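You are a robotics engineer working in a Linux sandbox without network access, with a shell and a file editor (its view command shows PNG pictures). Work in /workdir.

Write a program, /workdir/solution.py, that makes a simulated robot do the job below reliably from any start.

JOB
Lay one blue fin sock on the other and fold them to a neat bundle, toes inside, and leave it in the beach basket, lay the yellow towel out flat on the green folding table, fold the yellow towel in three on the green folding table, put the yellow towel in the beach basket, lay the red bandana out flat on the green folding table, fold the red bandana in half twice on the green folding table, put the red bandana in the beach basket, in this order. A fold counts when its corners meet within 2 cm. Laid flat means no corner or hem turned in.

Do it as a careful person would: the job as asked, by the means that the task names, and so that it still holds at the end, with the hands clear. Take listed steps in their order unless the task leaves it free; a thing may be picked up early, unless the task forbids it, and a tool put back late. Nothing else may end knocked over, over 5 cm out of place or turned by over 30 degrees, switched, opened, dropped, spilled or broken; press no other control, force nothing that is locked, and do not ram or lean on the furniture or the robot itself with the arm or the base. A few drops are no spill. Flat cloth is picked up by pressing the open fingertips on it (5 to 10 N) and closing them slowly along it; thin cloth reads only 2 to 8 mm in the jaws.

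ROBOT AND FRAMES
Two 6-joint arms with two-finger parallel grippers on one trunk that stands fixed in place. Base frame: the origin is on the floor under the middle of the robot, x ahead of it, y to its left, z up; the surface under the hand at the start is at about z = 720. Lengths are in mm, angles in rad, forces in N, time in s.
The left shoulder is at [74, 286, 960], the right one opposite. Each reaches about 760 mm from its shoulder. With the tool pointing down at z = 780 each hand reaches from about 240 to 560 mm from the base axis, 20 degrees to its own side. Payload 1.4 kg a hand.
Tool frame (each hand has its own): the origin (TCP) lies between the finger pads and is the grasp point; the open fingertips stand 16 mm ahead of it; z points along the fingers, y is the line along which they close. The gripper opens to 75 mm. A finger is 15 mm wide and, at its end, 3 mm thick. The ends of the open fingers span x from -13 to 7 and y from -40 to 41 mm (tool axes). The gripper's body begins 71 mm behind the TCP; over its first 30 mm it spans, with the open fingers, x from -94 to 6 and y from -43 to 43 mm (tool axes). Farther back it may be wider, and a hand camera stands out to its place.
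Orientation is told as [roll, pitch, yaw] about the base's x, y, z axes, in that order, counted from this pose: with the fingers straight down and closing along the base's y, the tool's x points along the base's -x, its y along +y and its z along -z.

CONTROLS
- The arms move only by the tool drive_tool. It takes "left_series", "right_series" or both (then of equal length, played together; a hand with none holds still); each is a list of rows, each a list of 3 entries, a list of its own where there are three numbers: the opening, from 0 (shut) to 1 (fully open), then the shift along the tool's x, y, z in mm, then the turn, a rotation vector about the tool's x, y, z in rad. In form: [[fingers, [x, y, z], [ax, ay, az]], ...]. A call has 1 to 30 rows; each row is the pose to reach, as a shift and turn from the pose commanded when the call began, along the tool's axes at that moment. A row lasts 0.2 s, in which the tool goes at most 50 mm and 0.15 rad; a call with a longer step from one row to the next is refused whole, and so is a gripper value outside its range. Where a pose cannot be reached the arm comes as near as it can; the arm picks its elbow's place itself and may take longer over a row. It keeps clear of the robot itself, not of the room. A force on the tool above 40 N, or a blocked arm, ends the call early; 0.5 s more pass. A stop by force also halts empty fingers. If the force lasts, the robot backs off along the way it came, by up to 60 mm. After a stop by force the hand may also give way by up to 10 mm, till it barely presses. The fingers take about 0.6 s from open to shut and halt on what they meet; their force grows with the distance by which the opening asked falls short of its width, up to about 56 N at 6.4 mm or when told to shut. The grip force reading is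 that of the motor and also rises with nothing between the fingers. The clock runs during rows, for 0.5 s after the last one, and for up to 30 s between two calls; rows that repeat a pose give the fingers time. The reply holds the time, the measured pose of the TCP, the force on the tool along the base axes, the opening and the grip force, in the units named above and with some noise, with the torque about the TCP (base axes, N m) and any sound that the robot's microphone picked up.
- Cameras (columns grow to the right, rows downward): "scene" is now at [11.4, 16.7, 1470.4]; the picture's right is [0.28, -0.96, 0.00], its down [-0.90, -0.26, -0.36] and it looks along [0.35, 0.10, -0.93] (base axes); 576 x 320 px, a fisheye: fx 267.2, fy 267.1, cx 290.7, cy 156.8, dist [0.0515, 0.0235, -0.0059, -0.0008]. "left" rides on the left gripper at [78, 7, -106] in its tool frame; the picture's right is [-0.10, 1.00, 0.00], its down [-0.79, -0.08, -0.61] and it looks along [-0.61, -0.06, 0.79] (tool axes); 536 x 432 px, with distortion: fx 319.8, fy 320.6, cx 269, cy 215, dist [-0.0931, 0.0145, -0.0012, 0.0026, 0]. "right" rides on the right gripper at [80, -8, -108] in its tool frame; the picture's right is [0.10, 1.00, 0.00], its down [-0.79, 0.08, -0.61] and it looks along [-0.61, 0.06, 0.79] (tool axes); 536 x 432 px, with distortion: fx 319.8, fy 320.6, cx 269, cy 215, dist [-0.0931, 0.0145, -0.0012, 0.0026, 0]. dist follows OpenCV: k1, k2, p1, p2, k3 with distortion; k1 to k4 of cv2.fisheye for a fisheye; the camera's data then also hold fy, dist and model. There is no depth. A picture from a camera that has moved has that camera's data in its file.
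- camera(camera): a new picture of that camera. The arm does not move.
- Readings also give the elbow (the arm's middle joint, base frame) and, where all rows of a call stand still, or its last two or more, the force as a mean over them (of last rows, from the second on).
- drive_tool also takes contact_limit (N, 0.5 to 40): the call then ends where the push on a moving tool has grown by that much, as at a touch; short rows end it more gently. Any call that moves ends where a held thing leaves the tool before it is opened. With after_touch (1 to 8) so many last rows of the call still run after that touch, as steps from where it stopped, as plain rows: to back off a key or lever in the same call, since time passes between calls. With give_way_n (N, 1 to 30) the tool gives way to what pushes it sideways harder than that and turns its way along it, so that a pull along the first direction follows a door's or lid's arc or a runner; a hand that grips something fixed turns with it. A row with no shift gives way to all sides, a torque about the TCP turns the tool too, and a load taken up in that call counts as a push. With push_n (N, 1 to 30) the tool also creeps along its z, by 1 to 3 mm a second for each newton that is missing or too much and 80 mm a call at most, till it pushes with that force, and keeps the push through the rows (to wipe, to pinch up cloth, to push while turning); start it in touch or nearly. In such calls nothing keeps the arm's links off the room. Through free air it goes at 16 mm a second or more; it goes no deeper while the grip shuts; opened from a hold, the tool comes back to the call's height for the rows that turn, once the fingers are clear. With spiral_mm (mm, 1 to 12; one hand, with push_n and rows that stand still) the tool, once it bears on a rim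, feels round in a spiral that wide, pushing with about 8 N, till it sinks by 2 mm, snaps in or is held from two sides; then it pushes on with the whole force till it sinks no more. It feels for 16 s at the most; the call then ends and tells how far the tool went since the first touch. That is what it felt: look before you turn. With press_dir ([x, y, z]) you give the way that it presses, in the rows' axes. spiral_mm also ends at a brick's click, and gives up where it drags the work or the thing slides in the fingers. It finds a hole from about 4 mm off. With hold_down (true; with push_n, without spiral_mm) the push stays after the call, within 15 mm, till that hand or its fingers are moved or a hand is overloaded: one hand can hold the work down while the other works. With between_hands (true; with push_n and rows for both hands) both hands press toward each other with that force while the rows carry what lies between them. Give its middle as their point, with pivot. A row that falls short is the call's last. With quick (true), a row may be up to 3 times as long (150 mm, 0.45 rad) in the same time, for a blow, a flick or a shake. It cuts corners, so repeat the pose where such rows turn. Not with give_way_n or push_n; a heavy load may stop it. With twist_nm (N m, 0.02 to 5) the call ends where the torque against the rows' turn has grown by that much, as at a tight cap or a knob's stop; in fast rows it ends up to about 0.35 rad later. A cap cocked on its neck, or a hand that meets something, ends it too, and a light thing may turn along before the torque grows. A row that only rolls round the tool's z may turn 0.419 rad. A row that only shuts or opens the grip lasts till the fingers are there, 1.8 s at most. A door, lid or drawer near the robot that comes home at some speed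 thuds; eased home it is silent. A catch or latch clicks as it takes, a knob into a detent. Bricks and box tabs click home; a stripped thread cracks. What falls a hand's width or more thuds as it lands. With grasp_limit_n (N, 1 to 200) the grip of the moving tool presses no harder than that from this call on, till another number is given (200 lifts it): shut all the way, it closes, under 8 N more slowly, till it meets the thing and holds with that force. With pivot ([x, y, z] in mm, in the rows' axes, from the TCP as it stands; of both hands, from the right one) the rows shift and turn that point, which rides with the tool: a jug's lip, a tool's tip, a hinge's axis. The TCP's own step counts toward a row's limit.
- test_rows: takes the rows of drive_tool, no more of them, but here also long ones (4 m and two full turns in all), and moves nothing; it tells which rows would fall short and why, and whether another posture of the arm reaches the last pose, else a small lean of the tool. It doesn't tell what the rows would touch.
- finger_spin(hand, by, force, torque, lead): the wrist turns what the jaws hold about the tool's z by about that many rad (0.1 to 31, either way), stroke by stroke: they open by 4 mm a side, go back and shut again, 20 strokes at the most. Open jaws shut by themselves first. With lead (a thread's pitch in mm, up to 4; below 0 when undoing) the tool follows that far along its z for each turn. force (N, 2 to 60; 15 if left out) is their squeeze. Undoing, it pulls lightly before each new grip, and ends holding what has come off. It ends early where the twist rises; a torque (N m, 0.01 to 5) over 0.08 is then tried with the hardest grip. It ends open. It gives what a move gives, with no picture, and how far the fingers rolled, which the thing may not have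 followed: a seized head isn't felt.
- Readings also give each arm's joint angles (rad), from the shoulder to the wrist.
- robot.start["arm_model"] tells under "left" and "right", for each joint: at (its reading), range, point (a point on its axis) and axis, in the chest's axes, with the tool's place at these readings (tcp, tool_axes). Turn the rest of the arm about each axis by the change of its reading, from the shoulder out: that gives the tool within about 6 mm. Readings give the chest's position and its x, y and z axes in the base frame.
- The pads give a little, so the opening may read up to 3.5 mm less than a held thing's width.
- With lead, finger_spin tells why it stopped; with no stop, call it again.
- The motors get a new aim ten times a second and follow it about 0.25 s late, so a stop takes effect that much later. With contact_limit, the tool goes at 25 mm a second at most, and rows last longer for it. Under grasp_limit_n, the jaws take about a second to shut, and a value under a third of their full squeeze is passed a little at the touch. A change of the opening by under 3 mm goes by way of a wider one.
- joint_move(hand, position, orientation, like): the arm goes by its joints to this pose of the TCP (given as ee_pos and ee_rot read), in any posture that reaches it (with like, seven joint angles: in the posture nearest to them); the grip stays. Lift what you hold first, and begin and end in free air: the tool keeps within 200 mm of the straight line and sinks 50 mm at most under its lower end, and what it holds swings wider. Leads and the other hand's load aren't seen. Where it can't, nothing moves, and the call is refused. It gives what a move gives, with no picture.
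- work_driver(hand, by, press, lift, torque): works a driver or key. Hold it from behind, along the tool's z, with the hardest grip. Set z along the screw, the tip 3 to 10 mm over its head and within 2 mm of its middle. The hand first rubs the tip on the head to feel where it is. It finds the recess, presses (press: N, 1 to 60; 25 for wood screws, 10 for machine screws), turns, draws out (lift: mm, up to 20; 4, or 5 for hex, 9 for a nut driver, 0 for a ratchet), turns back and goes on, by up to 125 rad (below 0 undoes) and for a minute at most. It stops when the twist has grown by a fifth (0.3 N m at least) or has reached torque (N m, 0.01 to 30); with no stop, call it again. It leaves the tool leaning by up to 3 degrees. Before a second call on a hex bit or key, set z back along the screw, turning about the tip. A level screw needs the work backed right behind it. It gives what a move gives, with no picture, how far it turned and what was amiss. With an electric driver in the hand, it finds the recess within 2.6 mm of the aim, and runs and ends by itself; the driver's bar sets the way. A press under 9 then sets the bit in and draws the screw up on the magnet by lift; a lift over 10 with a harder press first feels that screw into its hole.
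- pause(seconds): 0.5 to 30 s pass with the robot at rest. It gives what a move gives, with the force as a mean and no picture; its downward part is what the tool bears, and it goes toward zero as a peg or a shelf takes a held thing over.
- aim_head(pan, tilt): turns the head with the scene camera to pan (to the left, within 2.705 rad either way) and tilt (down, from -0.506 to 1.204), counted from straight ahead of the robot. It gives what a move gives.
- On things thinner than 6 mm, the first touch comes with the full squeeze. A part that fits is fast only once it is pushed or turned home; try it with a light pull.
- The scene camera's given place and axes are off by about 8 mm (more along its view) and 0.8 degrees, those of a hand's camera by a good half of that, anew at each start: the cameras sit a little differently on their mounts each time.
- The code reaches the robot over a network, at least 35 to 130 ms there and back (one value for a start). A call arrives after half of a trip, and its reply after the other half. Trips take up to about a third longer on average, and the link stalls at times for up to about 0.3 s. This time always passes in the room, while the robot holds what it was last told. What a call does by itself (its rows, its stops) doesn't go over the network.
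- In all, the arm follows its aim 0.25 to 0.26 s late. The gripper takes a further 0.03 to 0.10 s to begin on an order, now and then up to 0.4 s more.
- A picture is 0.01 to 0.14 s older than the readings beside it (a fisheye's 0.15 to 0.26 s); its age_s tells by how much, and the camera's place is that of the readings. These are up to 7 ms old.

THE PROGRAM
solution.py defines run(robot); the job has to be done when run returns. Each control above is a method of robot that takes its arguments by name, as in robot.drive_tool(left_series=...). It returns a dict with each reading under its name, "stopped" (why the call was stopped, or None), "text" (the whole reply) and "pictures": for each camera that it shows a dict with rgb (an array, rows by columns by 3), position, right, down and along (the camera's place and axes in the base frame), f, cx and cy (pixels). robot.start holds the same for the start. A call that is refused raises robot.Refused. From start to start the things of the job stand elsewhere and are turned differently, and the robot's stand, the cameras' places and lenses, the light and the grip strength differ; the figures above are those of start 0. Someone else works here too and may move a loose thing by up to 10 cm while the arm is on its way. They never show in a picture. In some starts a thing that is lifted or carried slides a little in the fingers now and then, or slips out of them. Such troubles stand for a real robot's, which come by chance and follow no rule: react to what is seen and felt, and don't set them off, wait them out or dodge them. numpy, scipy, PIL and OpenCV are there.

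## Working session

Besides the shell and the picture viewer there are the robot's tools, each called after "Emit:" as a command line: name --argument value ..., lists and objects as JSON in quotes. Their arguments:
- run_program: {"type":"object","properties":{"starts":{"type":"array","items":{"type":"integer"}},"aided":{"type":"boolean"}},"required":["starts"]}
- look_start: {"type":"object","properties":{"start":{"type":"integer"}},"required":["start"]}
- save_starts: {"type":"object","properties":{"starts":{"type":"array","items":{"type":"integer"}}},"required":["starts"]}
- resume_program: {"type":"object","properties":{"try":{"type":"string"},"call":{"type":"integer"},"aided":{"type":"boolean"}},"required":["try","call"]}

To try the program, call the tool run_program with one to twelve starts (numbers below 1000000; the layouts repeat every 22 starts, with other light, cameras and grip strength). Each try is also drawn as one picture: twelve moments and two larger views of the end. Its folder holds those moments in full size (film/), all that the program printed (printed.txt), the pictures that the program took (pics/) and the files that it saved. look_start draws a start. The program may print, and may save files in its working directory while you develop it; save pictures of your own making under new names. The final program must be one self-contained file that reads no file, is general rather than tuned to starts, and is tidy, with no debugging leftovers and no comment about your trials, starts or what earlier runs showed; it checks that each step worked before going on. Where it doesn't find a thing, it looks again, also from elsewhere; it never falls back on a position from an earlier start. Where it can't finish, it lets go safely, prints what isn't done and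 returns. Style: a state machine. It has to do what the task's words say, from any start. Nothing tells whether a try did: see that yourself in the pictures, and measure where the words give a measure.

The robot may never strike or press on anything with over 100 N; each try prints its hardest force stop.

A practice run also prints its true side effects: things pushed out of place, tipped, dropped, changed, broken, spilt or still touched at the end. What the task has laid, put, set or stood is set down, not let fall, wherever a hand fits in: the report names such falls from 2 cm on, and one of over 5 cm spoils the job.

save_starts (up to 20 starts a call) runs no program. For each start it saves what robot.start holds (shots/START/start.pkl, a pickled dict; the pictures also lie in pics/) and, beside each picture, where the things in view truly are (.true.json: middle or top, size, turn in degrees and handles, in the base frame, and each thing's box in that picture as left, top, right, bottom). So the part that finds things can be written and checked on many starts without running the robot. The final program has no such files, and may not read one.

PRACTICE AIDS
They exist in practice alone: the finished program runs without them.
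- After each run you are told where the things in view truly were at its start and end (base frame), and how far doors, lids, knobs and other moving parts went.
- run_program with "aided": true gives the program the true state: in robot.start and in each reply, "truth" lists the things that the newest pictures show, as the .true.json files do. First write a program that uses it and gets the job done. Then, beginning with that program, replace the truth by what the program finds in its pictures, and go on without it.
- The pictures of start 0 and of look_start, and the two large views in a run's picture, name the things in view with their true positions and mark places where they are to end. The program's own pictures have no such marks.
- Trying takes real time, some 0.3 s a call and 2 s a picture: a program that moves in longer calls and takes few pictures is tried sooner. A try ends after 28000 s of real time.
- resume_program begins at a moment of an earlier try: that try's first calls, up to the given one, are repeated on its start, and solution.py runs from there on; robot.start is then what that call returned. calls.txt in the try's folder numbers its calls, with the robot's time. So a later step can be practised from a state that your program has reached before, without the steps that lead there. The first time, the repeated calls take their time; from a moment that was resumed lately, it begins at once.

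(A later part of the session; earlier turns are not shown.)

Emit:
run_program --starts '[53,59,61,63,65,45,50,55,57,60,62,54]' --aided true

```text
start 53: the program ran to its end; ended at 381 s after 226 calls; force stops 0; side effects: none; picture: runs/088_start53/film.png
truly, at the start (base frame, mm): beach basket top [400.0, -750.0, 724.0], turned -90.0 degrees; blue fin sock middle [380.0, -274.0, 723.0], its own corners (two of the hem, then the upper outer ends) [[229.0, -166.0, 726.0], [343.0, -349.0, 722.0], [566.0, -333.0, 723.0], [556.0, -258.0, 726.0]], the middle of its top edge [359.0, -253.0, 722.0], 100% lying open; blue fin sock middle [375.0, -450.0, 723.0], its own corners (two of the hem, then the upper outer ends) [[254.0, -309.0, 726.0], [320.0, -515.0, 722.0], [541.0, -553.0, 723.0], [549.0, -478.0, 726.0]], the middle of its top edge [359.0, -425.0, 722.0], 100% lying open; yellow towel middle [313.0, -8.0, 743.0], its own corners [[267.0, 40.0, 723.0], [365.0, 111.0, 727.0], [392.0, 48.0, 748.0], [231.0, -158.0, 723.0]], 27% lying open; green folding table top [500.0, -340.0, 720.0], turned -90.0 degrees; red bandana middle [656.0, 1.0, 745.0], its own corners [[670.0, 7.0, 721.0], [586.0, -134.0, 723.0], [740.0, 3.0, 721.0], [696.0, 139.0, 721.0]], 16% lying open
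truly, at the end (base frame, mm): beach basket top [400.0, -750.0, 724.0], turned -90.0 degrees; blue fin sock middle [541.0, -667.0, 742.0], its own corners (two of the hem, then the upper outer ends) [[559.0, -659.0, 754.0], [530.0, -729.0, 744.0], [489.0, -689.0, 742.0], [489.0, -631.0, 756.0]], the middle of its top edge [557.0, -645.0, 729.0], 35% lying open; blue fin sock middle [539.0, -670.0, 742.0], its own corners (two of the hem, then the upper outer ends) [[568.0, -665.0, 742.0], [527.0, -730.0, 755.0], [480.0, -685.0, 734.0], [484.0, -629.0, 737.0]], the middle of its top edge [542.0, -644.0, 736.0], 33% lying open; yellow towel middle [455.0, -417.0, 731.0], its own corners [[292.0, -314.0, 723.0], [384.0, -138.0, 723.0], [688.0, -524.0, 723.0], [532.0, -658.0, 749.0]], 78% lying open; green folding table top [500.0, -340.0, 720.0], turned -90.0 degrees; red bandana middle [630.0, -292.0, 747.0], its own corners [[636.0, -326.0, 731.0], [600.0, -280.0, 722.0], [637.0, -209.0, 721.0], [634.0, -246.0, 744.0]], 13% lying open; beach basket middle [400.0, -750.0, 740.0], turned -90.0 degrees

start 59: the program ran to its end; ended at 149 s after 123 calls; force stops 0; side effects: none; picture: runs/088_start59/film.png
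truly, at the start (base frame, mm): beach basket top [450.0, -500.0, 724.0], turned -90.0 degrees; blue fin sock middle [430.0, -24.0, 723.0], its own corners (two of the hem, then the upper outer ends) [[279.0, 84.0, 726.0], [393.0, -100.0, 722.0], [616.0, -83.0, 723.0], [606.0, -8.0, 726.0]], the middle of its top edge [409.0, -3.0, 722.0], 100% lying open; blue fin sock middle [425.0, -201.0, 723.0], its own corners (two of the hem, then the upper outer ends) [[304.0, -59.0, 726.0], [370.0, -265.0, 722.0], [591.0, -303.0, 723.0], [599.0, -228.0, 726.0]], the middle of its top edge [409.0, -175.0, 722.0], 100% lying open; yellow towel middle [359.0, 233.0, 742.0], its own corners [[309.0, 273.0, 723.0], [410.0, 371.0, 723.0], [448.0, 296.0, 731.0], [241.0, 122.0, 751.0]], 26% lying open; green folding table top [550.0, -90.0, 720.0], turned -90.0 degrees; red bandana middle [704.0, 323.0, 748.0], its own corners [[727.0, 323.0, 721.0], [626.0, 191.0, 722.0], [787.0, 313.0, 721.0], [774.0, 454.0, 721.0]], 17% lying open
truly, at the end (base frame, mm): beach basket top [450.0, -500.0, 724.0], turned -90.0 degrees; blue fin sock middle [459.0, -42.0, 728.0], its own corners (two of the hem, then the upper outer ends) [[475.0, -53.0, 743.0], [385.0, -87.0, 721.0], [602.0, -84.0, 722.0], [600.0, -8.0, 723.0]], the middle of its top edge [402.0, 8.0, 721.0], 73% lying open; blue fin sock middle [469.0, -46.0, 729.0], its own corners (two of the hem, then the upper outer ends) [[471.0, -48.0, 733.0], [400.0, -97.0, 727.0], [615.0, -70.0, 728.0], [602.0, -17.0, 733.0]], the middle of its top edge [416.0, -1.0, 724.0], 73% lying open; yellow towel middle [359.0, 233.0, 742.0], its own corners [[309.0, 273.0, 723.0], [410.0, 371.0, 723.0], [448.0, 296.0, 731.0], [243.0, 117.0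, 744.0]], 26% lying open; green folding table top [550.0, -90.0, 720.0], turned -90.0 degrees; red bandana middle [704.0, 323.0, 748.0], its own corners [[727.0, 323.0, 721.0], [626.0, 191.0, 722.0], [787.0, 313.0, 721.0], [774.0, 454.0, 721.0]], 17% lying open; beach basket middle [450.0, -500.0, 740.0], turned -90.0 degrees
Setback: the socks lie out of reach
Setback: the socks lie out of reach
Setback: the socks lie out of reach
Setback: the socks lie out of reach
Setback: the socks lie out of reach
Setback: the socks lie out of reach

start 61: the program ran to its end; ended at 890 s after 573 calls; force stops 2, the hardest at 40 N; side effects: none; picture: runs/088_start61/film.png
truly, at the start (base frame, mm): beach basket top [400.0, -550.0, 724.0], turned -90.0 degrees; blue fin sock middle [380.0, -74.0, 723.0], its own corners (two of the hem, then the upper outer ends) [[229.0, 34.0, 726.0], [343.0, -150.0, 722.0], [566.0, -133.0, 723.0], [556.0, -58.0, 726.0]], the middle of its top edge [359.0, -53.0, 722.0], 100% lying open; blue fin sock middle [375.0, -251.0, 723.0], its own corners (two of the hem, then the upper outer ends) [[254.0, -109.0, 726.0], [320.0, -315.0, 722.0], [541.0, -353.0, 723.0], [549.0, -278.0, 726.0]], the middle of its top edge [359.0, -225.0, 722.0], 100% lying open; yellow towel middle [350.0, 300.0, 742.0], its own corners [[302.0, 317.0, 723.0], [370.0, 438.0, 723.0], [433.0, 381.0, 735.0], [236.0, 220.0, 747.0]], 26% lying open; green folding table top [500.0, -140.0, 720.0], turned -90.0 degrees; red bandana middle [667.0, 280.0, 749.0], its own corners [[689.0, 298.0, 721.0], [628.0, 140.0, 723.0], [742.0, 315.0, 745.0], [665.0, 439.0, 728.0]], 15% lying open
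truly, at the end (base frame, mm): beach basket top [399.0, -560.0, 724.0], turned -89.0 degrees; blue fin sock middle [527.0, -483.0, 743.0], its own corners (two of the hem, then the upper outer ends) [[532.0, -488.0, 762.0], [513.0, -541.0, 744.0], [478.0, -509.0, 749.0], [479.0, -443.0, 729.0]], the middle of its top edge [540.0, -459.0, 725.0], 32% lying open; blue fin sock middle [529.0, -482.0, 741.0], its own corners (two of the hem, then the upper outer ends) [[555.0, -482.0, 745.0], [511.0, -535.0, 754.0], [472.0, -520.0, 736.0], [490.0, -472.0, 725.0]], the middle of its top edge [531.0, -450.0, 726.0], 29% lying open; yellow towel middle [334.0, -580.0, 736.0], its own corners [[260.0, -700.0, 751.0], [263.0, -426.0, 734.0], [420.0, -437.0, 743.0], [413.0, -702.0, 770.0]], 32% lying open; green folding table top [500.0, -140.0, 720.0], turned -90.0 degrees; red bandana middle [384.0, -576.0, 742.0], its own corners [[417.0, -442.0, 747.0], [397.0, -454.0, 768.0], [394.0, -443.0, 755.0], [415.0, -453.0, 757.0]], 24% lying open; beach basket middle [399.0, -560.0, 740.0], turned -89.0 degrees
Setback: a move fell short: stopped in row 8 (right hand): the force on the tool passed its limit at 40 N (the readings are from after the stop); the commanded pose is now the measured one
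Setback: the bandana does not hang from the hands

start 63: the program ran to its end; ended at 1696 s after 1067 calls; force stops 0; side effects: bandana is still touched; picture: runs/088_start63/film.png
truly, at the start (base frame, mm): beach basket top [400.0, -550.0, 724.0], turned -90.0 degrees; blue fin sock middle [380.0, -74.0, 723.0], its own corners (two of the hem, then the upper outer ends) [[229.0, 34.0, 726.0], [343.0, -149.0, 722.0], [566.0, -133.0, 723.0], [556.0, -58.0, 726.0]], the middle of its top edge [359.0, -53.0, 722.0], 100% lying open; blue fin sock middle [375.0, -250.0, 723.0], its own corners (two of the hem, then the upper outer ends) [[254.0, -109.0, 726.0], [320.0, -315.0, 722.0], [541.0, -353.0, 723.0], [549.0, -278.0, 726.0]], the middle of its top edge [359.0, -225.0, 722.0], 100% lying open; yellow towel middle [330.0, 307.0, 742.0], its own corners [[275.0, 334.0, 723.0], [349.0, 446.0, 723.0], [409.0, 388.0, 731.0], [224.0, 232.0, 723.0]], 27% lying open; green folding table top [500.0, -140.0, 720.0], turned -90.0 degrees; red bandana middle [620.0, 267.0, 743.0], its own corners [[630.0, 262.0, 721.0], [516.0, 171.0, 725.0], [670.0, 288.0, 721.0], [701.0, 390.0, 722.0]], 19% lying open
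truly, at the end (base frame, mm): beach basket top [400.0, -551.0, 724.0], turned -90.0 degrees; blue fin sock middle [531.0, -468.0, 742.0], its own corners (two of the hem, then the upper outer ends) [[550.0, -473.0, 741.0], [511.0, -523.0, 741.0], [474.0, -492.0, 744.0], [483.0, -429.0, 730.0]], the middle of its top edge [545.0, -440.0, 725.0], 31% lying open; blue fin sock middle [528.0, -478.0, 742.0], its own corners (two of the hem, then the upper outer ends) [[563.0, -472.0, 738.0], [504.0, -530.0, 762.0], [466.0, -503.0, 741.0], [480.0, -453.0, 725.0]], the middle of its top edge [537.0, -450.0, 732.0], 29% lying open; yellow towel middle [327.0, -559.0, 736.0], its own corners [[429.0, -421.0, 733.0], [412.0, -674.0, 779.0], [258.0, -690.0, 749.0], [252.0, -417.0, 748.0]], 35% lying open; green folding table top [500.0, -140.0, 720.0], turned -90.0 degrees; red bandana middle [454.0, -12.0, 1041.0], its own corners [[448.0, -223.0, 852.0], [440.0, -179.0, 1252.0], [443.0, 166.0, 1244.0], [412.0, 183.0, 862.0]], 16% lying open
Setback: a move fell short: out of reach
Setback: the pinch missed the bandana
Setback: the pinch missed the bandana

start 65: the program ran to its end; ended at 1526 s after 1015 calls; force stops 0; side effects: none; picture: runs/088_start65/film.png
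truly, at the start (base frame, mm): beach basket top [450.0, -500.0, 724.0], turned -90.0 degrees; blue fin sock middle [430.0, -24.0, 723.0], its own corners (two of the hem, then the upper outer ends) [[279.0, 84.0, 726.0], [393.0, -99.0, 722.0], [616.0, -83.0, 723.0], [606.0, -8.0, 726.0]], the middle of its top edge [409.0, -3.0, 722.0], 100% lying open; blue fin sock middle [425.0, -200.0, 723.0], its own corners (two of the hem, then the upper outer ends) [[304.0, -59.0, 726.0], [370.0, -265.0, 722.0], [591.0, -303.0, 723.0], [599.0, -228.0, 726.0]], the middle of its top edge [409.0, -175.0, 722.0], 100% lying open; yellow towel middle [325.0, 256.0, 743.0], its own corners [[278.0, 287.0, 723.0], [367.0, 381.0, 723.0], [404.0, 329.0, 738.0], [208.0, 220.0, 723.0]], 25% lying open; green folding table top [550.0, -90.0, 720.0], turned -90.0 degrees; red bandana middle [663.0, 351.0, 749.0], its own corners [[685.0, 344.0, 721.0], [583.0, 226.0, 730.0], [741.0, 334.0, 721.0], [709.0, 476.0, 721.0]], 15% lying open
truly, at the end (base frame, mm): beach basket top [448.0, -514.0, 724.0], turned -89.0 degrees; blue fin sock middle [587.0, -447.0, 743.0], its own corners (two of the hem, then the upper outer ends) [[605.0, -447.0, 745.0], [577.0, -506.0, 738.0], [534.0, -443.0, 742.0], [553.0, -395.0, 751.0]], the middle of its top edge [598.0, -417.0, 726.0], 33% lying open; blue fin sock middle [588.0, -447.0, 741.0], its own corners (two of the hem, then the upper outer ends) [[617.0, -437.0, 743.0], [564.0, -499.0, 738.0], [520.0, -453.0, 732.0], [547.0, -395.0, 733.0]], the middle of its top edge [594.0, -414.0, 731.0], 32% lying open; yellow towel middle [369.0, -527.0, 736.0], its own corners [[470.0, -397.0, 727.0], [441.0, -648.0, 796.0], [302.0, -656.0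, 765.0], [290.0, -380.0, 735.0]], 33% lying open; green folding table top [550.0, -90.0, 720.0], turned -90.0 degrees; red bandana middle [423.0, -522.0, 741.0], its own corners [[431.0, -381.0, 739.0], [448.0, -391.0, 742.0], [451.0, -387.0, 740.0], [420.0, -391.0, 760.0]], 25% lying open; beach basket middle [448.0, -514.0, 740.0], turned -89.0 degrees
Setback: the towel does not hang from the hands
Setback: the pinch missed the bandana
Setback: the pinch missed the bandana
Setback: a move fell short: stopped in row 11 (right hand): the held thing left the tool; the commanded pose is now the measured one

start 45: the program ran to its end; ended at 1570 s after 1007 calls; force stops 0; side effects: bandana is still touched; picture: runs/088_start45/film.png
truly, at the start (base frame, mm): beach basket top [400.0, -350.0, 724.0], turned -90.0 degrees; blue fin sock middle [380.0, 126.0, 723.0], its own corners (two of the hem, then the upper outer ends) [[229.0, 234.0, 726.0], [343.0, 51.0, 722.0], [566.0, 67.0, 723.0], [556.0, 142.0, 726.0]], the middle of its top edge [359.0, 147.0, 722.0], 100% lying open; blue fin sock middle [375.0, -50.0, 723.0], its own corners (two of the hem, then the upper outer ends) [[254.0, 91.0, 726.0], [320.0, -115.0, 722.0], [541.0, -153.0, 723.0], [549.0, -78.0, 726.0]], the middle of its top edge [359.0, -25.0, 722.0], 100% lying open; yellow towel middle [300.0, 445.0, 742.0], its own corners [[243.0, 471.0, 723.0], [305.0, 576.0, 723.0], [368.0, 529.0, 730.0], [267.0, 289.0, 726.0]], 26% lying open; green folding table top [500.0, 60.0, 720.0], turned -90.0 degrees; red bandana middle [639.0, 426.0, 751.0], its own corners [[671.0, 416.0, 721.0], [542.0, 327.0, 721.0], [695.0, 417.0, 721.0], [683.0, 566.0, 721.0]], 14%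 lying open; beach basket middle [400.0, -350.0, 740.0], turned -90.0 degrees
truly, at the end (base frame, mm): beach basket top [399.0, -351.0, 724.0], turned -90.0 degrees; blue fin sock middle [529.0, -283.0, 745.0], its own corners (two of the hem, then the upper outer ends) [[541.0, -279.0, 753.0], [521.0, -344.0, 762.0], [485.0, -297.0, 768.0], [490.0, -242.0, 750.0]], the middle of its top edge [538.0, -266.0, 725.0], 32% lying open; blue fin sock middle [530.0, -281.0, 743.0], its own corners (two of the hem, then the upper outer ends) [[554.0, -268.0, 746.0], [513.0, -341.0, 769.0], [487.0, -309.0, 757.0], [481.0, -258.0, 736.0]], the middle of its top edge [530.0, -263.0, 727.0], 29% lying open; yellow towel middle [333.0, -371.0, 737.0], its own corners [[247.0, -485.0, 759.0], [269.0, -213.0, 738.0], [443.0, -253.0, 727.0], [390.0, -507.0, 782.0]], 34% lying open; green folding table top [500.0, 60.0, 720.0], turned -90.0 degrees; red bandana middle [394.0, 81.0, 725.0], its own corners [[604.0, 71.0, 721.0], [296.0, -167.0, 744.0], [557.0, 101.0, 723.0], [316.0, 354.0, 747.0]], 51% lying open; beach basket middle [399.0, -351.0, 740.0], turned -90.0 degrees
Setback: the pinch missed the towel
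Setback: the pinch missed the towel
Setback: a move fell short: out of reach

start 50: the program ran to its end; ended at 815 s after 551 calls; force stops 1, the hardest at 40 N; side effects: none; picture: runs/088_start50/film.png
truly, at the start (base frame, mm): blue fin sock middle [380.0, 26.0, 723.0], its own corners (two of the hem, then the upper outer ends) [[229.0, 134.0, 726.0], [343.0, -50.0, 722.0], [566.0, -33.0, 723.0], [556.0, 42.0, 726.0]], the middle of its top edge [359.0, 47.0, 722.0], 100% lying open; blue fin sock middle [375.0, -151.0, 723.0], its own corners (two of the hem, then the upper outer ends) [[254.0, -9.0, 726.0], [320.0, -215.0, 722.0], [541.0, -253.0, 723.0], [549.0, -178.0, 726.0]], the middle of its top edge [359.0, -125.0, 722.0], 100% lying open; yellow towel middle [391.0, 384.0, 742.0], its own corners [[342.0, 403.0, 723.0], [410.0, 524.0, 723.0], [455.0, 465.0, 731.0], [322.0, 236.0, 734.0]], 25% lying open; green folding table top [500.0, -40.0, 720.0], turned -90.0 degrees; red bandana middle [680.0, 348.0, 756.0], its own corners [[709.0, 350.0, 721.0], [583.0, 249.0, 729.0], [731.0, 330.0, 728.0], [754.0, 475.0, 721.0]], 13% lying open
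truly, at the end (base frame, mm): beach basket top [475.0, -458.0, 724.0], turned -91.0 degrees; blue fin sock middle [606.0, -388.0, 743.0], its own corners (two of the hem, then the upper outer ends) [[621.0, -387.0, 748.0], [597.0, -452.0, 744.0], [557.0, -412.0, 744.0], [556.0, -345.0, 738.0]], the middle of its top edge [618.0, -369.0, 726.0], 34% lying open; blue fin sock middle [607.0, -384.0, 741.0], its own corners (two of the hem, then the upper outer ends) [[636.0, -375.0, 743.0], [593.0, -444.0, 759.0], [552.0, -413.0, 728.0], [576.0, -362.0, 725.0]], the middle of its top edge [614.0, -363.0, 729.0], 32% lying open; yellow towel middle [393.0, -468.0, 736.0], its own corners [[314.0, -592.0, 756.0], [317.0, -316.0, 743.0], [489.0, -338.0, 727.0], [462.0, -613.0, 773.0]], 33% lying open; green folding table top [500.0, -40.0, 720.0], turned -90.0 degrees; red bandana middle [456.0, -460.0, 741.0], its own corners [[478.0, -324.0, 742.0], [471.0, -326.0, 733.0], [496.0, -333.0, 733.0], [492.0, -328.0, 730.0]], 25% lying open; beach basket middle [475.0, -458.0, 740.0], turned -91.0 degrees

start 55: the program ran to its end; ended at 829 s after 537 calls; force stops 0; side effects: none; picture: runs/088_start55/film.png
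truly, at the start (base frame, mm): beach basket top [400.0, -450.0, 724.0], turned -90.0 degrees; blue fin sock middle [380.0, 26.0, 723.0], its own corners (two of the hem, then the upper outer ends) [[229.0, 134.0, 726.0], [343.0, -49.0, 722.0], [566.0, -33.0, 723.0], [556.0, 42.0, 726.0]], the middle of its top edge [359.0, 47.0, 722.0], 100% lying open; blue fin sock middle [375.0, -150.0, 723.0], its own corners (two of the hem, then the upper outer ends) [[254.0, -9.0, 726.0], [320.0, -215.0, 722.0], [541.0, -253.0, 723.0], [549.0, -178.0, 726.0]], the middle of its top edge [359.0, -125.0, 722.0], 100% lying open; yellow towel middle [371.0, 385.0, 742.0], its own corners [[330.0, 431.0, 723.0], [430.0, 495.0, 723.0], [468.0, 427.0, 732.0], [237.0, 355.0, 723.0]], 26% lying open; green folding table top [500.0, -40.0, 720.0], turned -90.0 degrees; red bandana middle [637.0, 309.0, 747.0], its own corners [[650.0, 316.0, 721.0], [589.0, 158.0, 728.0], [738.0, 309.0, 721.0], [659.0, 461.0, 725.0]], 17% lying open
truly, at the end (base frame, mm): beach basket top [400.0, -453.0, 724.0], turned -90.0 degrees; blue fin sock middle [531.0, -384.0, 744.0], its own corners (two of the hem, then the upper outer ends) [[552.0, -378.0, 747.0], [513.0, -441.0, 760.0], [490.0, -415.0, 750.0], [483.0, -353.0, 745.0]], the middle of its top edge [542.0, -358.0, 730.0], 30% lying open; blue fin sock middle [532.0, -375.0, 741.0], its own corners (two of the hem, then the upper outer ends) [[558.0, -368.0, 743.0], [513.0, -431.0, 763.0], [472.0, -398.0, 728.0], [496.0, -347.0, 726.0]], the middle of its top edge [540.0, -352.0, 732.0], 32% lying open; yellow towel middle [326.0, -455.0, 737.0], its own corners [[412.0, -594.0, 766.0], [409.0, -350.0, 748.0], [264.0, -320.0,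 775.0], [215.0, -513.0, 727.0]], 35% lying open; green folding table top [500.0, -40.0, 720.0], turned -90.0 degrees; red bandana middle [389.0, -463.0, 743.0], its own corners [[429.0, -332.0, 749.0], [427.0, -336.0, 752.0], [423.0, -331.0, 756.0], [416.0, -338.0, 760.0]], 24% lying open; beach basket middle [400.0, -453.0, 740.0], turned -90.0 degrees

start 57: the program ran to its end; ended at 1660 s after 1031 calls; force stops 0; side effects: bandana is still touched; picture: runs/088_start57/film.png
truly, at the start (base frame, mm): beach basket top [444.0, -781.0, 724.0], turned 87.0 degrees; blue fin sock middle [380.0, -274.0, 723.0], its own corners (two of the hem, then the upper outer ends) [[229.0, -166.0, 726.0], [343.0, -349.0, 722.0], [566.0, -333.0, 723.0], [556.0, -258.0, 726.0]], the middle of its top edge [359.0, -253.0, 722.0], 100% lying open; blue fin sock middle [375.0, -450.0, 723.0], its own corners (two of the hem, then the upper outer ends) [[254.0, -309.0, 726.0], [320.0, -515.0, 722.0], [541.0, -553.0, 723.0], [549.0, -478.0, 726.0]], the middle of its top edge [359.0, -425.0, 722.0], 100% lying open; yellow towel middle [341.0, 63.0, 740.0], its own corners [[306.0, 110.0, 723.0], [416.0, 178.0, 723.0], [447.0, 94.0, 735.0], [201.0, 49.0, 723.0]], 28% lying open; green folding table top [500.0, -340.0, 720.0], turned -90.0 degrees; red bandana middle [639.0, 35.0, 749.0], its own corners [[660.0, 46.0, 721.0], [574.0, -98.0, 721.0], [700.0, 62.0, 773.0], [691.0, 197.0, 721.0]], 17% lying open
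truly, at the end (base frame, mm): beach basket top [444.0, -781.0, 724.0], turned 87.0 degrees; blue fin sock middle [595.0, -699.0, 742.0], its own corners (two of the hem, then the upper outer ends) [[619.0, -688.0, 748.0], [576.0, -757.0, 750.0], [534.0, -720.0, 744.0], [543.0, -655.0, 735.0]], the middle of its top edge [609.0, -676.0, 725.0], 35% lying open; blue fin sock middle [593.0, -703.0, 741.0], its own corners (two of the hem, then the upper outer ends) [[626.0, -698.0, 740.0], [576.0, -758.0, 759.0], [530.0, -730.0, 734.0], [554.0, -680.0, 725.0]], the middle of its top edge [600.0, -676.0, 733.0], 33% lying open; yellow towel middle [382.0, -785.0, 736.0], its own corners [[486.0, -662.0, 734.0], [447.0, -932.0, 773.0], [307.0, -911.0, 749.0], [312.0, -637.0, 750.0]], 33% lying open; green folding table top [500.0, -340.0, 720.0], turned -90.0 degrees; red bandana middle [463.0, -37.0, 724.0], its own corners [[277.0, -246.0, 721.0], [337.0, -9.0, 722.0], [606.0, 190.0, 721.0], [657.0, -169.0, 722.0]], 81% lying open
Setback: a move fell short: stopped in row 7 (right hand): the held thing left the tool; the commanded pose is now the measured one

start 60: the program ran to its end; ended at 1433 s after 849 calls; force stops 0; side effects: none; picture: runs/088_start60/film.png
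truly, at the start (base frame, mm): beach basket top [523.0, 425.0, 724.0], turned 95.0 degrees; blue fin sock middle [570.0, -76.0, 723.0], its own corners (two of the hem, then the upper outer ends) [[721.0, -184.0, 726.0], [607.0, -1.0, 722.0], [384.0, -17.0, 723.0], [394.0, -92.0, 726.0]], the middle of its top edge [591.0, -97.0, 722.0], 100% lying open; blue fin sock middle [575.0, 100.0, 723.0], its own corners (two of the hem, then the upper outer ends) [[696.0, -41.0, 726.0], [630.0, 165.0, 722.0], [409.0, 203.0, 723.0], [401.0, 128.0, 726.0]], the middle of its top edge [591.0, 75.0, 722.0], 100% lying open; yellow towel middle [624.0, -412.0, 742.0], its own corners [[681.0, -444.0, 723.0], [612.0, -543.0, 723.0], [543.0, -489.0, 732.0], [724.0, -288.0, 759.0]], 26% lying open; green folding table top [450.0, -10.0, 720.0], turned 90.0 degrees; red bandana middle [321.0, -359.0, 754.0], its own corners [[296.0, -369.0, 721.0], [382.0, -233.0, 721.0], [262.0, -358.0, 721.0], [283.0, -501.0, 721.0]], 15% lying open
truly, at the end (base frame, mm): beach basket top [521.0, 432.0, 724.0], turned 94.0 degrees; blue fin sock middle [642.0, 370.0, 741.0], its own corners (two of the hem, then the upper outer ends) [[609.0, 370.0, 742.0], [666.0, 427.0, 738.0], [701.0, 373.0, 749.0], [686.0, 322.0, 751.0]], the middle of its top edge [649.0, 339.0, 729.0], 38% lying open; blue fin sock middle [638.0, 367.0, 740.0], its own corners (two of the hem, then the upper outer ends) [[615.0, 366.0, 745.0], [675.0, 418.0, 750.0], [700.0, 376.0, 737.0], [684.0, 315.0, 731.0]], the middle of its top edge [648.0, 329.0, 735.0], 34% lying open; yellow towel middle [461.0, 437.0, 736.0], its own corners [[395.0, 284.0, 735.0], [376.0, 559.0, 755.0], [530.0, 578.0, 774.0], [557.0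, 310.0, 733.0]], 32% lying open; green folding table top [450.0, -10.0, 720.0], turned 90.0 degrees; red bandana middle [525.0, 438.0, 741.0], its own corners [[563.0, 303.0, 740.0], [558.0, 313.0, 742.0], [570.0, 307.0, 731.0], [569.0, 310.0, 736.0]], 24% lying open; beach basket middle [521.0, 432.0, 740.0], turned 94.0 degrees; middle sliding door middle [81.0, 688.0, 1032.0], slid to 950.0 (shut 0.0, open 950.0); inner sliding door middle [86.0, 728.0, 1032.0], slid to 1900.0 (shut 0.0, open 1900.0)
truly, parts that move: middle sliding door slides from 0 (shut) to 950 (open) mm: 950 at the start, 950 to 950 on the way, 950 at the end; inner sliding door slides from 0 (shut) to 1900 (open) mm: 1900 at the start, 1900 to 1900 on the way, 1900 at the end; jaw of the second pink peg turns from 0 (shut) to 17 (open) degrees: -0 at the start, -0 to -0 on the way, -0 at the end; jaw of the third orange peg turns from 0 (shut) to 17 (open) degrees: -0 at the start, -0 to -0 on the way, -0 at the end
Setback: a move fell short: stopped in row 11 (right hand): the held thing left the tool; the commanded pose is now the measured one
Setback: the bandana is not where it was seen
Setback: a move fell short: stopped in row 13 (left hand): the held thing left the tool; the commanded pose is now the measured one

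start 62: the program ran to its end; ended at 1632 s after 1015 calls; force stops 0; side effects: bandana is still touched; picture: runs/088_start62/film.png
truly, at the start (base frame, mm): beach basket top [400.0, -450.0, 724.0], turned -90.0 degrees; blue fin sock middle [380.0, 26.0, 723.0], its own corners (two of the hem, then the upper outer ends) [[229.0, 134.0, 726.0], [343.0, -50.0, 722.0], [566.0, -33.0, 723.0], [556.0, 42.0, 726.0]], the middle of its top edge [359.0, 47.0, 722.0], 100% lying open; blue fin sock middle [375.0, -151.0, 723.0], its own corners (two of the hem, then the upper outer ends) [[254.0, -9.0, 726.0], [320.0, -215.0, 722.0], [541.0, -253.0, 723.0], [549.0, -178.0, 726.0]], the middle of its top edge [359.0, -125.0, 722.0], 100% lying open; yellow towel middle [394.0, 301.0, 742.0], its own corners [[348.0, 347.0, 723.0], [444.0, 419.0, 723.0], [474.0, 355.0, 732.0], [311.0, 160.0, 723.0]], 28% lying open; green folding table top [500.0, -40.0, 720.0], turned -90.0 degrees; red bandana middle [637.0, 386.0, 748.0], its own corners [[661.0, 396.0, 721.0], [588.0, 248.0, 722.0], [697.0, 406.0, 745.0], [685.0, 527.0, 729.0]], 15% lying open
truly, at the end (base frame, mm): blue fin sock middle [527.0, -384.0, 742.0], its own corners (two of the hem, then the upper outer ends) [[545.0, -381.0, 747.0], [514.0, -439.0, 757.0], [468.0, -400.0, 750.0], [476.0, -340.0, 746.0]], the middle of its top edge [542.0, -360.0, 728.0], 33% lying open; blue fin sock middle [528.0, -381.0, 741.0], its own corners (two of the hem, then the upper outer ends) [[553.0, -362.0, 752.0], [509.0, -439.0, 764.0], [468.0, -416.0, 731.0], [483.0, -361.0, 725.0]], the middle of its top edge [536.0, -358.0, 730.0], 33% lying open; yellow towel middle [325.0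, -461.0, 735.0], its own corners [[243.0, -318.0, 743.0], [255.0, -594.0, 737.0], [408.0, -593.0, 759.0], [424.0, -323.0, 735.0]], 34% lying open; green folding table top [500.0, -40.0, 720.0], turned -90.0 degrees; red bandana middle [491.0, 31.0, 726.0], its own corners [[262.0, -63.0, 734.0], [588.0, -196.0, 737.0], [496.0, 144.0, 724.0], [467.0, 247.0, 734.0]], 67% lying open; beach basket middle [400.0, -455.0, 740.0], turned -90.0 degrees
Setback: a move fell short: out of reach
Setback: the pinch missed the bandana

start 54: the program ran to its end; ended at 1047 s after 707 calls; force stops 0; side effects: none; picture: runs/088_start54/film.png
truly, at the start (base frame, mm): blue fin sock middle [380.0, 26.0, 723.0], its own corners (two of the hem, then the upper outer ends) [[229.0, 134.0, 726.0], [343.0, -49.0, 722.0], [566.0, -33.0, 723.0], [556.0, 42.0, 726.0]], the middle of its top edge [359.0, 47.0, 722.0], 100% lying open; blue fin sock middle [375.0, -150.0, 723.0], its own corners (two of the hem, then the upper outer ends) [[254.0, -9.0, 726.0], [320.0, -215.0, 722.0], [541.0, -253.0, 723.0], [549.0, -178.0, 726.0]], the middle of its top edge [359.0, -125.0, 722.0], 100% lying open; yellow towel middle [305.0, 377.0, 743.0], its own corners [[246.0, 403.0, 723.0], [316.0, 511.0, 723.0], [367.0, 453.0, 729.0], [214.0, 265.0, 754.0]], 26% lying open; green folding table top [500.0, -40.0, 720.0], turned -90.0 degrees; red bandana middle [618.0, 401.0, 751.0], its own corners [[635.0, 414.0, 721.0], [557.0, 276.0, 723.0], [682.0, 418.0, 742.0], [634.0, 536.0, 721.0]], 14% lying open
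truly, at the end (base frame, mm): beach basket top [430.0, -440.0, 724.0], turned 96.0 degrees; blue fin sock middle [554.0, -363.0, 742.0], its own corners (two of the hem, then the upper outer ends) [[568.0, -370.0, 744.0], [544.0, -424.0, 746.0], [503.0, -375.0, 744.0], [510.0, -313.0, 732.0]], the middle of its top edge [566.0, -341.0, 726.0], 34% lying open; blue fin sock middle [556.0, -360.0, 741.0], its own corners (two of the hem, then the upper outer ends) [[577.0, -346.0, 739.0], [532.0, -415.0, 761.0], [498.0, -391.0, 739.0], [511.0, -337.0, 730.0]], the middle of its top edge [559.0, -331.0, 734.0], 30% lying open; yellow towel middle [358.0, -442.0, 736.0], its own corners [[456.0, -580.0, 768.0], [439.0, -317.0, 746.0], [295.0, -362.0, 754.0], [262.0, -434.0, 727.0]], 33% lying open; green folding table top [500.0, -40.0, 720.0], turned -90.0 degrees; red bandana middle [417.0, -454.0, 743.0], its own corners [[430.0, -317.0, 751.0], [433.0, -319.0, 751.0], [443.0, -319.0, 748.0], [441.0, -322.0, 749.0]], 24% lying open; beach basket middle [430.0, -440.0, 740.0], turned 96.0 degrees
Setback: the bandana slipped out of the fingers
Setback: a move fell short: stopped in row 7 (right hand): the held thing left the tool; the commanded pose is now the measured one
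Setback: a move fell short: stopped in row 18 (right hand): the held thing left the tool; the commanded pose is now the measured one
```

```bash
cd /workdir && ls && ls -d runs/* 2>/dev/null | tail -5; wc -l src/*.py; cat dev/ev
```

```text
dev
pics
runs
shots
solution.py
src
start0
tmp
runs/088_start60
runs/088_start61
runs/088_start62
runs/088_start63
runs/088_start65
   251 src/a_geometry.py
   251 src/b_vision.py
   254 src/c_rig.py
    98 src/d_calib.py
   248 src/e_plan.py
   405 src/f_bench.py
   179 src/g_cloth.py
    65 src/h_socks.py
   512 src/i_spread.py
   141 src/j_socks.py
   316 src/k_fold.py
    62 src/l_job.py
  2782 total
#!/bin/sh
# ev RUN start regex
grep -E "$3" /workdir/runs/$1_start$2/${F:-log}.txt | W=${W:-170} /workdir/dev/lg | sed -E 's/ [0-9]+s\]/]/; s/bandana //; s/\.00//g'
```

```bash
cd /workdir && cat src/l_job.py; cat dev/exp22.py; cat dev/build.py
```

```text
# ---------------------------------------------------------------- the job

class State:
    """A step of the job: what looks and acts, how often it may, and which step to go back to if its start is spoilt."""

    def __init__(self, name, act, turns, back=None):
        self.name, self.act, self.turns, self.back = name, act, turns, back or name


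def sheet_states(sheet, folds):
    name = sheet.fabric.name
    lay_out = f"lay the {name} out flat"
    return [State(lay_out, sheet.lay_out, 40),
            *(State(f"fold the {name} {how}", functools.partial(sheet.fold, i), 20, lay_out) for i, how in enumerate(folds)),
            State(f"put the {name} in the basket", sheet.stow, 10, lay_out)]


def job_states(bench):
    socks, towel, bandana = SockHandler(bench), TowelHandler(bench), BandanaHandler(bench)
    return [State("find the table and the basket", bench.set_up, 3),
            State("lay one sock on the other", socks.stack, 10),
            State("fold the toes in", lambda: socks.fold(0), 6),
            State("fold the cuffs over", lambda: socks.fold(1), 6),
            State("put the socks in the basket", socks.stow, 4),
            State("check the socks in the basket", socks.check_stowed, 4, "put the socks in the basket"),
            State("make room for the towel", lambda: bandana.make_room(towel.lane), 6),
            *sheet_states(towel, ["in three"]),
            *sheet_states(bandana, ["in half", "in half again"])]


def attempt(action):
    """Tells what an action tells, or None after a setback."""
    try:
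        return action()
    except Setback as setback:
        print(f"Setback: {setback}")
        note("SETBACK", setback)  # dbg
        return None


def work_through(bench, states):
    """Runs the state machine, and returns the states that it did not get through."""
    names, index = [state.name for state in states], 0
    while index < len(states) and states[index].turns:
        state = states[index]
        state.turns -= 1
        outcome = attempt(state.act)
        if outcome != AGAIN: note("STATE", state.name, {0: "DONE", 2: "UNDONE", None: "setback"}[outcome])  # dbg
        if outcome is None:
            attempt(bench.let_go)
        elif outcome == DONE:
            index += 1
        elif outcome == UNDONE:
            index = names.index(state.back)
    return names[index:]


def run(robot):
    bench = Bench(Rig(robot))
    left = work_through(bench, job_states(bench))
    attempt(bench.park)
    print("Not done: " + "; ".join(left) if left else "The job is done.")
PLAN=eval(open('/workdir/dev/plan.txt').read())
def experiment(robot):
    V.update(trials=[],real=2400,do='STB'); V.update(PLAN.get('all',{})); V.update(PLAN.get(START,{})); open('variant.txt','w').write(str(PLAN.get(START,'')))
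    b=setup(robot); S=job_states(b); st=[]
    if 'S' in V['do']: st+=S[1:6]
    else:
        for i in range(4):
            try: P=Handler(b,SOCKS).find()
            except Setback: break
            for p in P:
                c=p.chart.grid[p.chart.depth(p.mask)>25]; c=c[c[:,0]<590]; toss(b,c[dist(c,p.centre).argmin()],b.by_basket(*(NOOK if dist(b.by_basket(130,70),ARM_BASE[b.basket_hand])>640 else (130,70))))
            if len(P)==2: break
    if 'T' in V['do']: st+=S[6:10]
    if 'B' in V['do']:
        if 'T' not in V['do']:
            def away():
                p=Handler(b,TOWEL).find()[0]; h=OTHER[b.basket_hand]; s=SheetHandler(b,TOWEL)
                if abs(p.outline[:,1]-b.middle).min()<285: e=np.array([300,SIDE[h]*min(450,(SIDE[h]*b.table.corners()[:,1]).max()-70)]); s.shift_heap(one_hand_grip(Bulk(p.centre,(1,0),3),[h]),e+[90,0],e)
                return DONE
            st+=[State('away',away,2)]
        st+=S[10:]
    note('LEFT',work_through(b,st))
    while len(V['do'])==1:
        sp=st[-1].act.__self__; sp.set_down=False; attempt(sp.stow); S=job_states(b); st=S[6:10] if V['do']=='T' else S[10:]
        note('LEFT',work_through(b,st))
    b.park()
"""build.py [exp file] -> solution.py with debugging (and dev/prog.py);  build.py final -> clean solution.py"""
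import sys, glob, re
src = '\n\n'.join(open(f).read().rstrip('\n') + '\n' for f in sorted(glob.glob('/workdir/src/*.py')))
open('/workdir/dev/prog.py', 'w').write(src)
if len(sys.argv) > 1:
    if sys.argv[1] == 'final':
        out = ''.join(l for l in src.splitlines(True) if not l.rstrip().endswith('# dbg'))
    else:
        out = "import os\nos.environ['OMP_NUM_THREADS']=os.environ['OPENBLAS_NUM_THREADS']='1'\nimport sys; sys.path.insert(0,'/workdir/dev')\n" + src + '\n\n' + open('/workdir/dev/common.py').read() + open(sys.argv[1]).read()
    compile(out, 'solution.py', 'exec'); open('/workdir/solution.py', 'w').write(out)
```

```bash
cd /workdir && tail -40 runs/088_start53/log.txt | cut -c1-220; cat runs/088_start53/printed.txt | tail -20; echo ------; tail -40 runs/088_start59/log.txt | cut -c1-220
```

```text
[10 12s] anchor right True [ 0.38  0.16 -0.41]
[13 14s] rim [np.float32(0.274)]
[13 14s] table [ 525.  -317.5] [ 648. 1167.] basket [ 399.46 -750.54] [411. 301.] -0.01
[54 62s] calib [0.7 0.7 0.8 0.5 0.5 0.6 0.5 0.4] 16 [  5.  -1.  10.   4.   1.   8.  12.   8.  -3. -68. -38. -28. -16.   4.   4.   5.   4.   4.   9.  -5.  -6.  -6.   4.  -7.  55. -16. -19.  11.   3.   0.   7.  -0.  -4.   
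[65 75s] rim [np.float32(0.27)]
[65 75s] table [ 525.  -323.5] [ 648. 1161.] basket [ 394.89 -755.39] [401.69 297.69] 0.01
[68 77s] SOCKS [31108, 31104] 144.46 220.26 [0, 1]
[75 87s] PINCH sock 0.00 0.04 [(array([ 528., -527.]), np.float64(0.26), np.float64(0.0), 3.7, 3.4, '#2:196')]
[82 100s] SOCKS [50644] 199.48 58.39 [0]
[89 109s] PINCH sock 0.00 0.04 [(array([ 247., -370.]), np.float64(0.26), np.float64(0.0), 2.3, 2.3, '#1:79')]
[96 120s] SOCKS [32612] 0.00 0.00 []
[96 120s] STATE lay one sock on the other DONE
[97 120s] SOCKFOLD 0 32620.00 4468 [374. 156.] T [[-132, 138, 4], [-41, -59, 1], [182, -71, 2], [181, 6, 5], [-125, 122, 14], [-45, -61, 3], [175, -65, 8], [171, -9, 11]] top 24
[104 130s] PINCH sock 0.00 0.04 [(array([ 232., -180.]), np.float64(0.0), np.float64(-0.6), 3.5, 3.4, '#0:7')]
[111 141s] SOCKFOLD 0 22408.00 0 [287. 121.] T [[-29, 22, 19], [-82, -30, 1], [142, -41, 2], [140, 36, 5], [-21, 17, 20], [-85, -31, 6], [133, -34, 8], [130, 21, 11]] top 23
[111 141s] STATE fold the toes in DONE
[112 141s] SOCKFOLD 1 22412.00 5948 [287. 121.] T [[-29, 22, 19], [-82, -30, 1], [141, -41, 2], [140, 36, 5], [-21, 17, 20], [-85, -31, 6], [133, -34, 8], [130, 21, 11]] top 23
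[119 150s] PINCH sock 0.00 0.04 [(array([ 546., -302.]), np.float64(0.0), np.float64(0.0), 4.5, 4.0, '#3:26')]
[126 161s] SOCKFOLD 1 13704.00 0 [162. 109.] T [[28, 14, 17], [-14, -45, 1], [-50, 7, 29], [-26, 54, 47], [38, 9, 17], [-16, -47, 6], [-59, 17, 31], [-39, 68, 35]] top 47
[126 161s] STATE fold the cuffs over DONE
[134 172s] PINCH sock 0.00 0.04 [(array([ 365., -306.]), np.float64(0.0), np.float64(0.0), 13.2, 13.1, '#0:29')]
[139 179s] basket 2.47 1.92 [ 6. -6.] -0.07
[142 195s] STATE put the socks in the basket DONE
[146 198s] basket 3.29 4.14 [  3. -18.] 0.02
[146 198s] IN 10796.00 [133. 114.] T [[164, 110, 34], [133, 41, 24], [93, 82, 22], [95, 140, 36], [173, 104, 22], [130, 40, 35], [84, 86, 14], [90, 142, 17]] top 53
[146 198s] STATE check the socks in the basket DONE
[150 203s] shift right [633. -54.] [ 603. -214.] [ 635. -294.]
[157 218s] PINCH bandana 0.00 0.04 [(array([633., -54.]), np.float64(1.05), np.float64(0.6), 6.4, 6.1, '#0:63')]
[163 235s] shift right [ 657. -268.] [ 603. -214.] [ 635. -294.]
[170 247s] PINCH bandana 0.00 0.04 [(array([ 657., -268.]), np.float64(1.05), np.float64(0.6), 10.1, 8.7, '#0:17')]
[176 264s] shift right [ 635. -314.] [ 603. -214.] [ 635. -294.]
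[183 275s] PINCH bandana 0.00 0.04 [(array([ 635., -314.]), np.float64(-0.79), np.float64(0.5), 9.5, 9.4, '#0:5')]
[189 292s] shift right [ 621. -288.] [ 603. -214.] [ 635. -294.]
[196 304s] PINCH bandana 0.00 0.04 [(array([ 621., -288.]), np.float64(0.52), np.float64(0.6), 11.0, 9.6, '#0:32')]
[202 317s] shift right [ 645. -270.] [ 603. -214.] [ 635. -294.]
[209 332s] PINCH bandana 0.00 0.04 [(array([ 645., -270.]), np.float64(0.79), np.float64(0.6), 7.7, 7.2, '#3:41')]
[215 354s] shift right [ 615. -308.] [ 603. -230.] [ 635. -310.]
[222 366s] PINCH bandana 0.00 0.04 [(array([ 615., -308.]), np.float64(-0.52), np.float64(0.5), 11.1, 10.8, '#0:31')]
[225 379s] LEFT ['make room for the towel', 'lay the towel out flat', 'fold the towel in three', 'put the towel in the basket', 'lay the bandana out flat', 'fold the bandana in half', 'fold the bandana in half again', 'p
[226 381s] real 1414.46
------
[9 10s] anchor left True [ 2.26  1.22 -0.85]
[10 10s] anchor right True [ 2.09 -1.95 -1.4 ]
[13 13s] rim [np.float32(0.3)]
[13 13s] table [555. -79.] [ 708. 1188.] basket [ 445.59 -522.47] [409. 299.] 0.01
[59 67s] calib [0.7 0.4 0.5 0.5 0.6 0.6 0.5 0.9 1.5 0.8] 20 [ -3.   3.  16.   5.  -5.   2.  -2.   9.  -4. -29. -27.  11.  -6.   6.   4.  -2.  -2.  -7.   6.   3.   2.   7. -19. -37.  15.  -4.  -6. -11.  -4. -17.   2.  -5.
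[70 80s] rim [np.float32(0.337), np.float32(0.06)]
[70 80s] table [553.5 -62.5] [ 705. 1161.] basket [ 444.52 -498.46] [401. 285.] 0.02
[73 83s] SOCKS [31132, 30880] 148.42 224.59 [0, 1]
[80 93s] PINCH sock 0.00 0.04 [(array([ 582., -264.]), np.float64(0.0), np.float64(0.0), 5.3, 4.6, '#2:188')]
[87 105s] SOCKS [50276] 192.85 65.74 [0]
[95 116s] PINCH sock 0.00 0.04 [(array([ 300., -122.]), np.float64(0.0), np.float64(0.0), 2.5, 2.5, '#1:72')]
[102 127s] SOCKS [33836] 5.40 7.76 []
[102 127s] STATE lay one sock on the other DONE
[103 127s] SOCKFOLD 0 33864.00 5236 [385. 157.] T [[-135, 142, 5], [-54, -59, 1], [168, -81, 2], [171, -4, 4], [-106, 112, 15], [-38, -72, 5], [181, -69, 9], [173, -14, 14]] top 23
[110 137s] PINCH sock 0.00 0.04 [(array([286.,  74.]), np.float64(0.0), np.float64(0.0), 3.1, 3.1, '#0:5')]
[117 148s] SOCKFOLD 0 23124.00 0 [275. 119.] T [[-4, -4, 23], [-98, -22, 1], [116, -56, 2], [127, 19, 3], [-7, 1, 13], [-85, -35, 7], [132, -45, 8], [128, 10, 13]] top 28
[117 148s] STATE fold the toes in DONE
[118 148s] SOCKFOLD 1 23192.00 4884 [276. 120.] T [[-3, -4, 23], [-98, -22, 1], [116, -56, 2], [127, 19, 3], [-7, 1, 13], [-85, -35, 7], [132, -45, 8], [128, 10, 13]] top 28
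[118 148s] SETBACK the socks lie out of reach
[118 148s] STATE fold the cuffs over setback
[119 148s] SOCKFOLD 1 23176.00 4868 [276. 119.] T [[-3, -4, 23], [-98, -22, 1], [116, -56, 2], [127, 19, 3], [-7, 1, 13], [-85, -35, 7], [132, -45, 8], [128, 10, 13]] top 28
[119 148s] SETBACK the socks lie out of reach
[119 148s] STATE fold the cuffs over setback
[120 148s] SOCKFOLD 1 23180.00 4876 [276. 120.] T [[-3, -4, 23], [-98, -22, 1], [116, -56, 2], [127, 19, 3], [-7, 1, 13], [-85, -35, 7], [132, -45, 8], [128, 10, 13]] top 28
[120 148s] SETBACK the socks lie out of reach
[120 148s] STATE fold the cuffs over setback
[121 148s] SOCKFOLD 1 23180.00 4864 [276. 120.] T [[-3, -4, 23], [-98, -22, 1], [116, -56, 2], [127, 19, 3], [-7, 1, 13], [-85, -35, 7], [132, -45, 8], [128, 10, 13]] top 28
[121 148s] SETBACK the socks lie out of reach
[121 148s] STATE fold the cuffs over setback
[122 148s] SOCKFOLD 1 23196.00 4880 [275. 120.] T [[-3, -4, 23], [-98, -22, 1], [116, -56, 2], [127, 19, 3], [-7, 1, 13], [-85, -35, 7], [132, -45, 8], [128, 10, 13]] top 28
[122 148s] SETBACK the socks lie out of reach
[122 148s] STATE fold the cuffs over setback
[123 148s] SOCKFOLD 1 23196.00 4884 [276. 119.] T [[-3, -4, 23], [-98, -22, 1], [116, -56, 2], [127, 19, 3], [-7, 1, 13], [-85, -35, 7], [132, -45, 8], [128, 10, 13]] top 28
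[123 148s] SETBACK the socks lie out of reach
[123 148s] STATE fold the cuffs over setback
[123 148s] LEFT ['fold the cuffs over', 'put the socks in the basket', 'check the socks in the basket', 'make room for the towel', 'lay the towel out flat', 'fold the towel in three', 'put the towel in the basket', 'lay 
[123 148s] real 451.27
```

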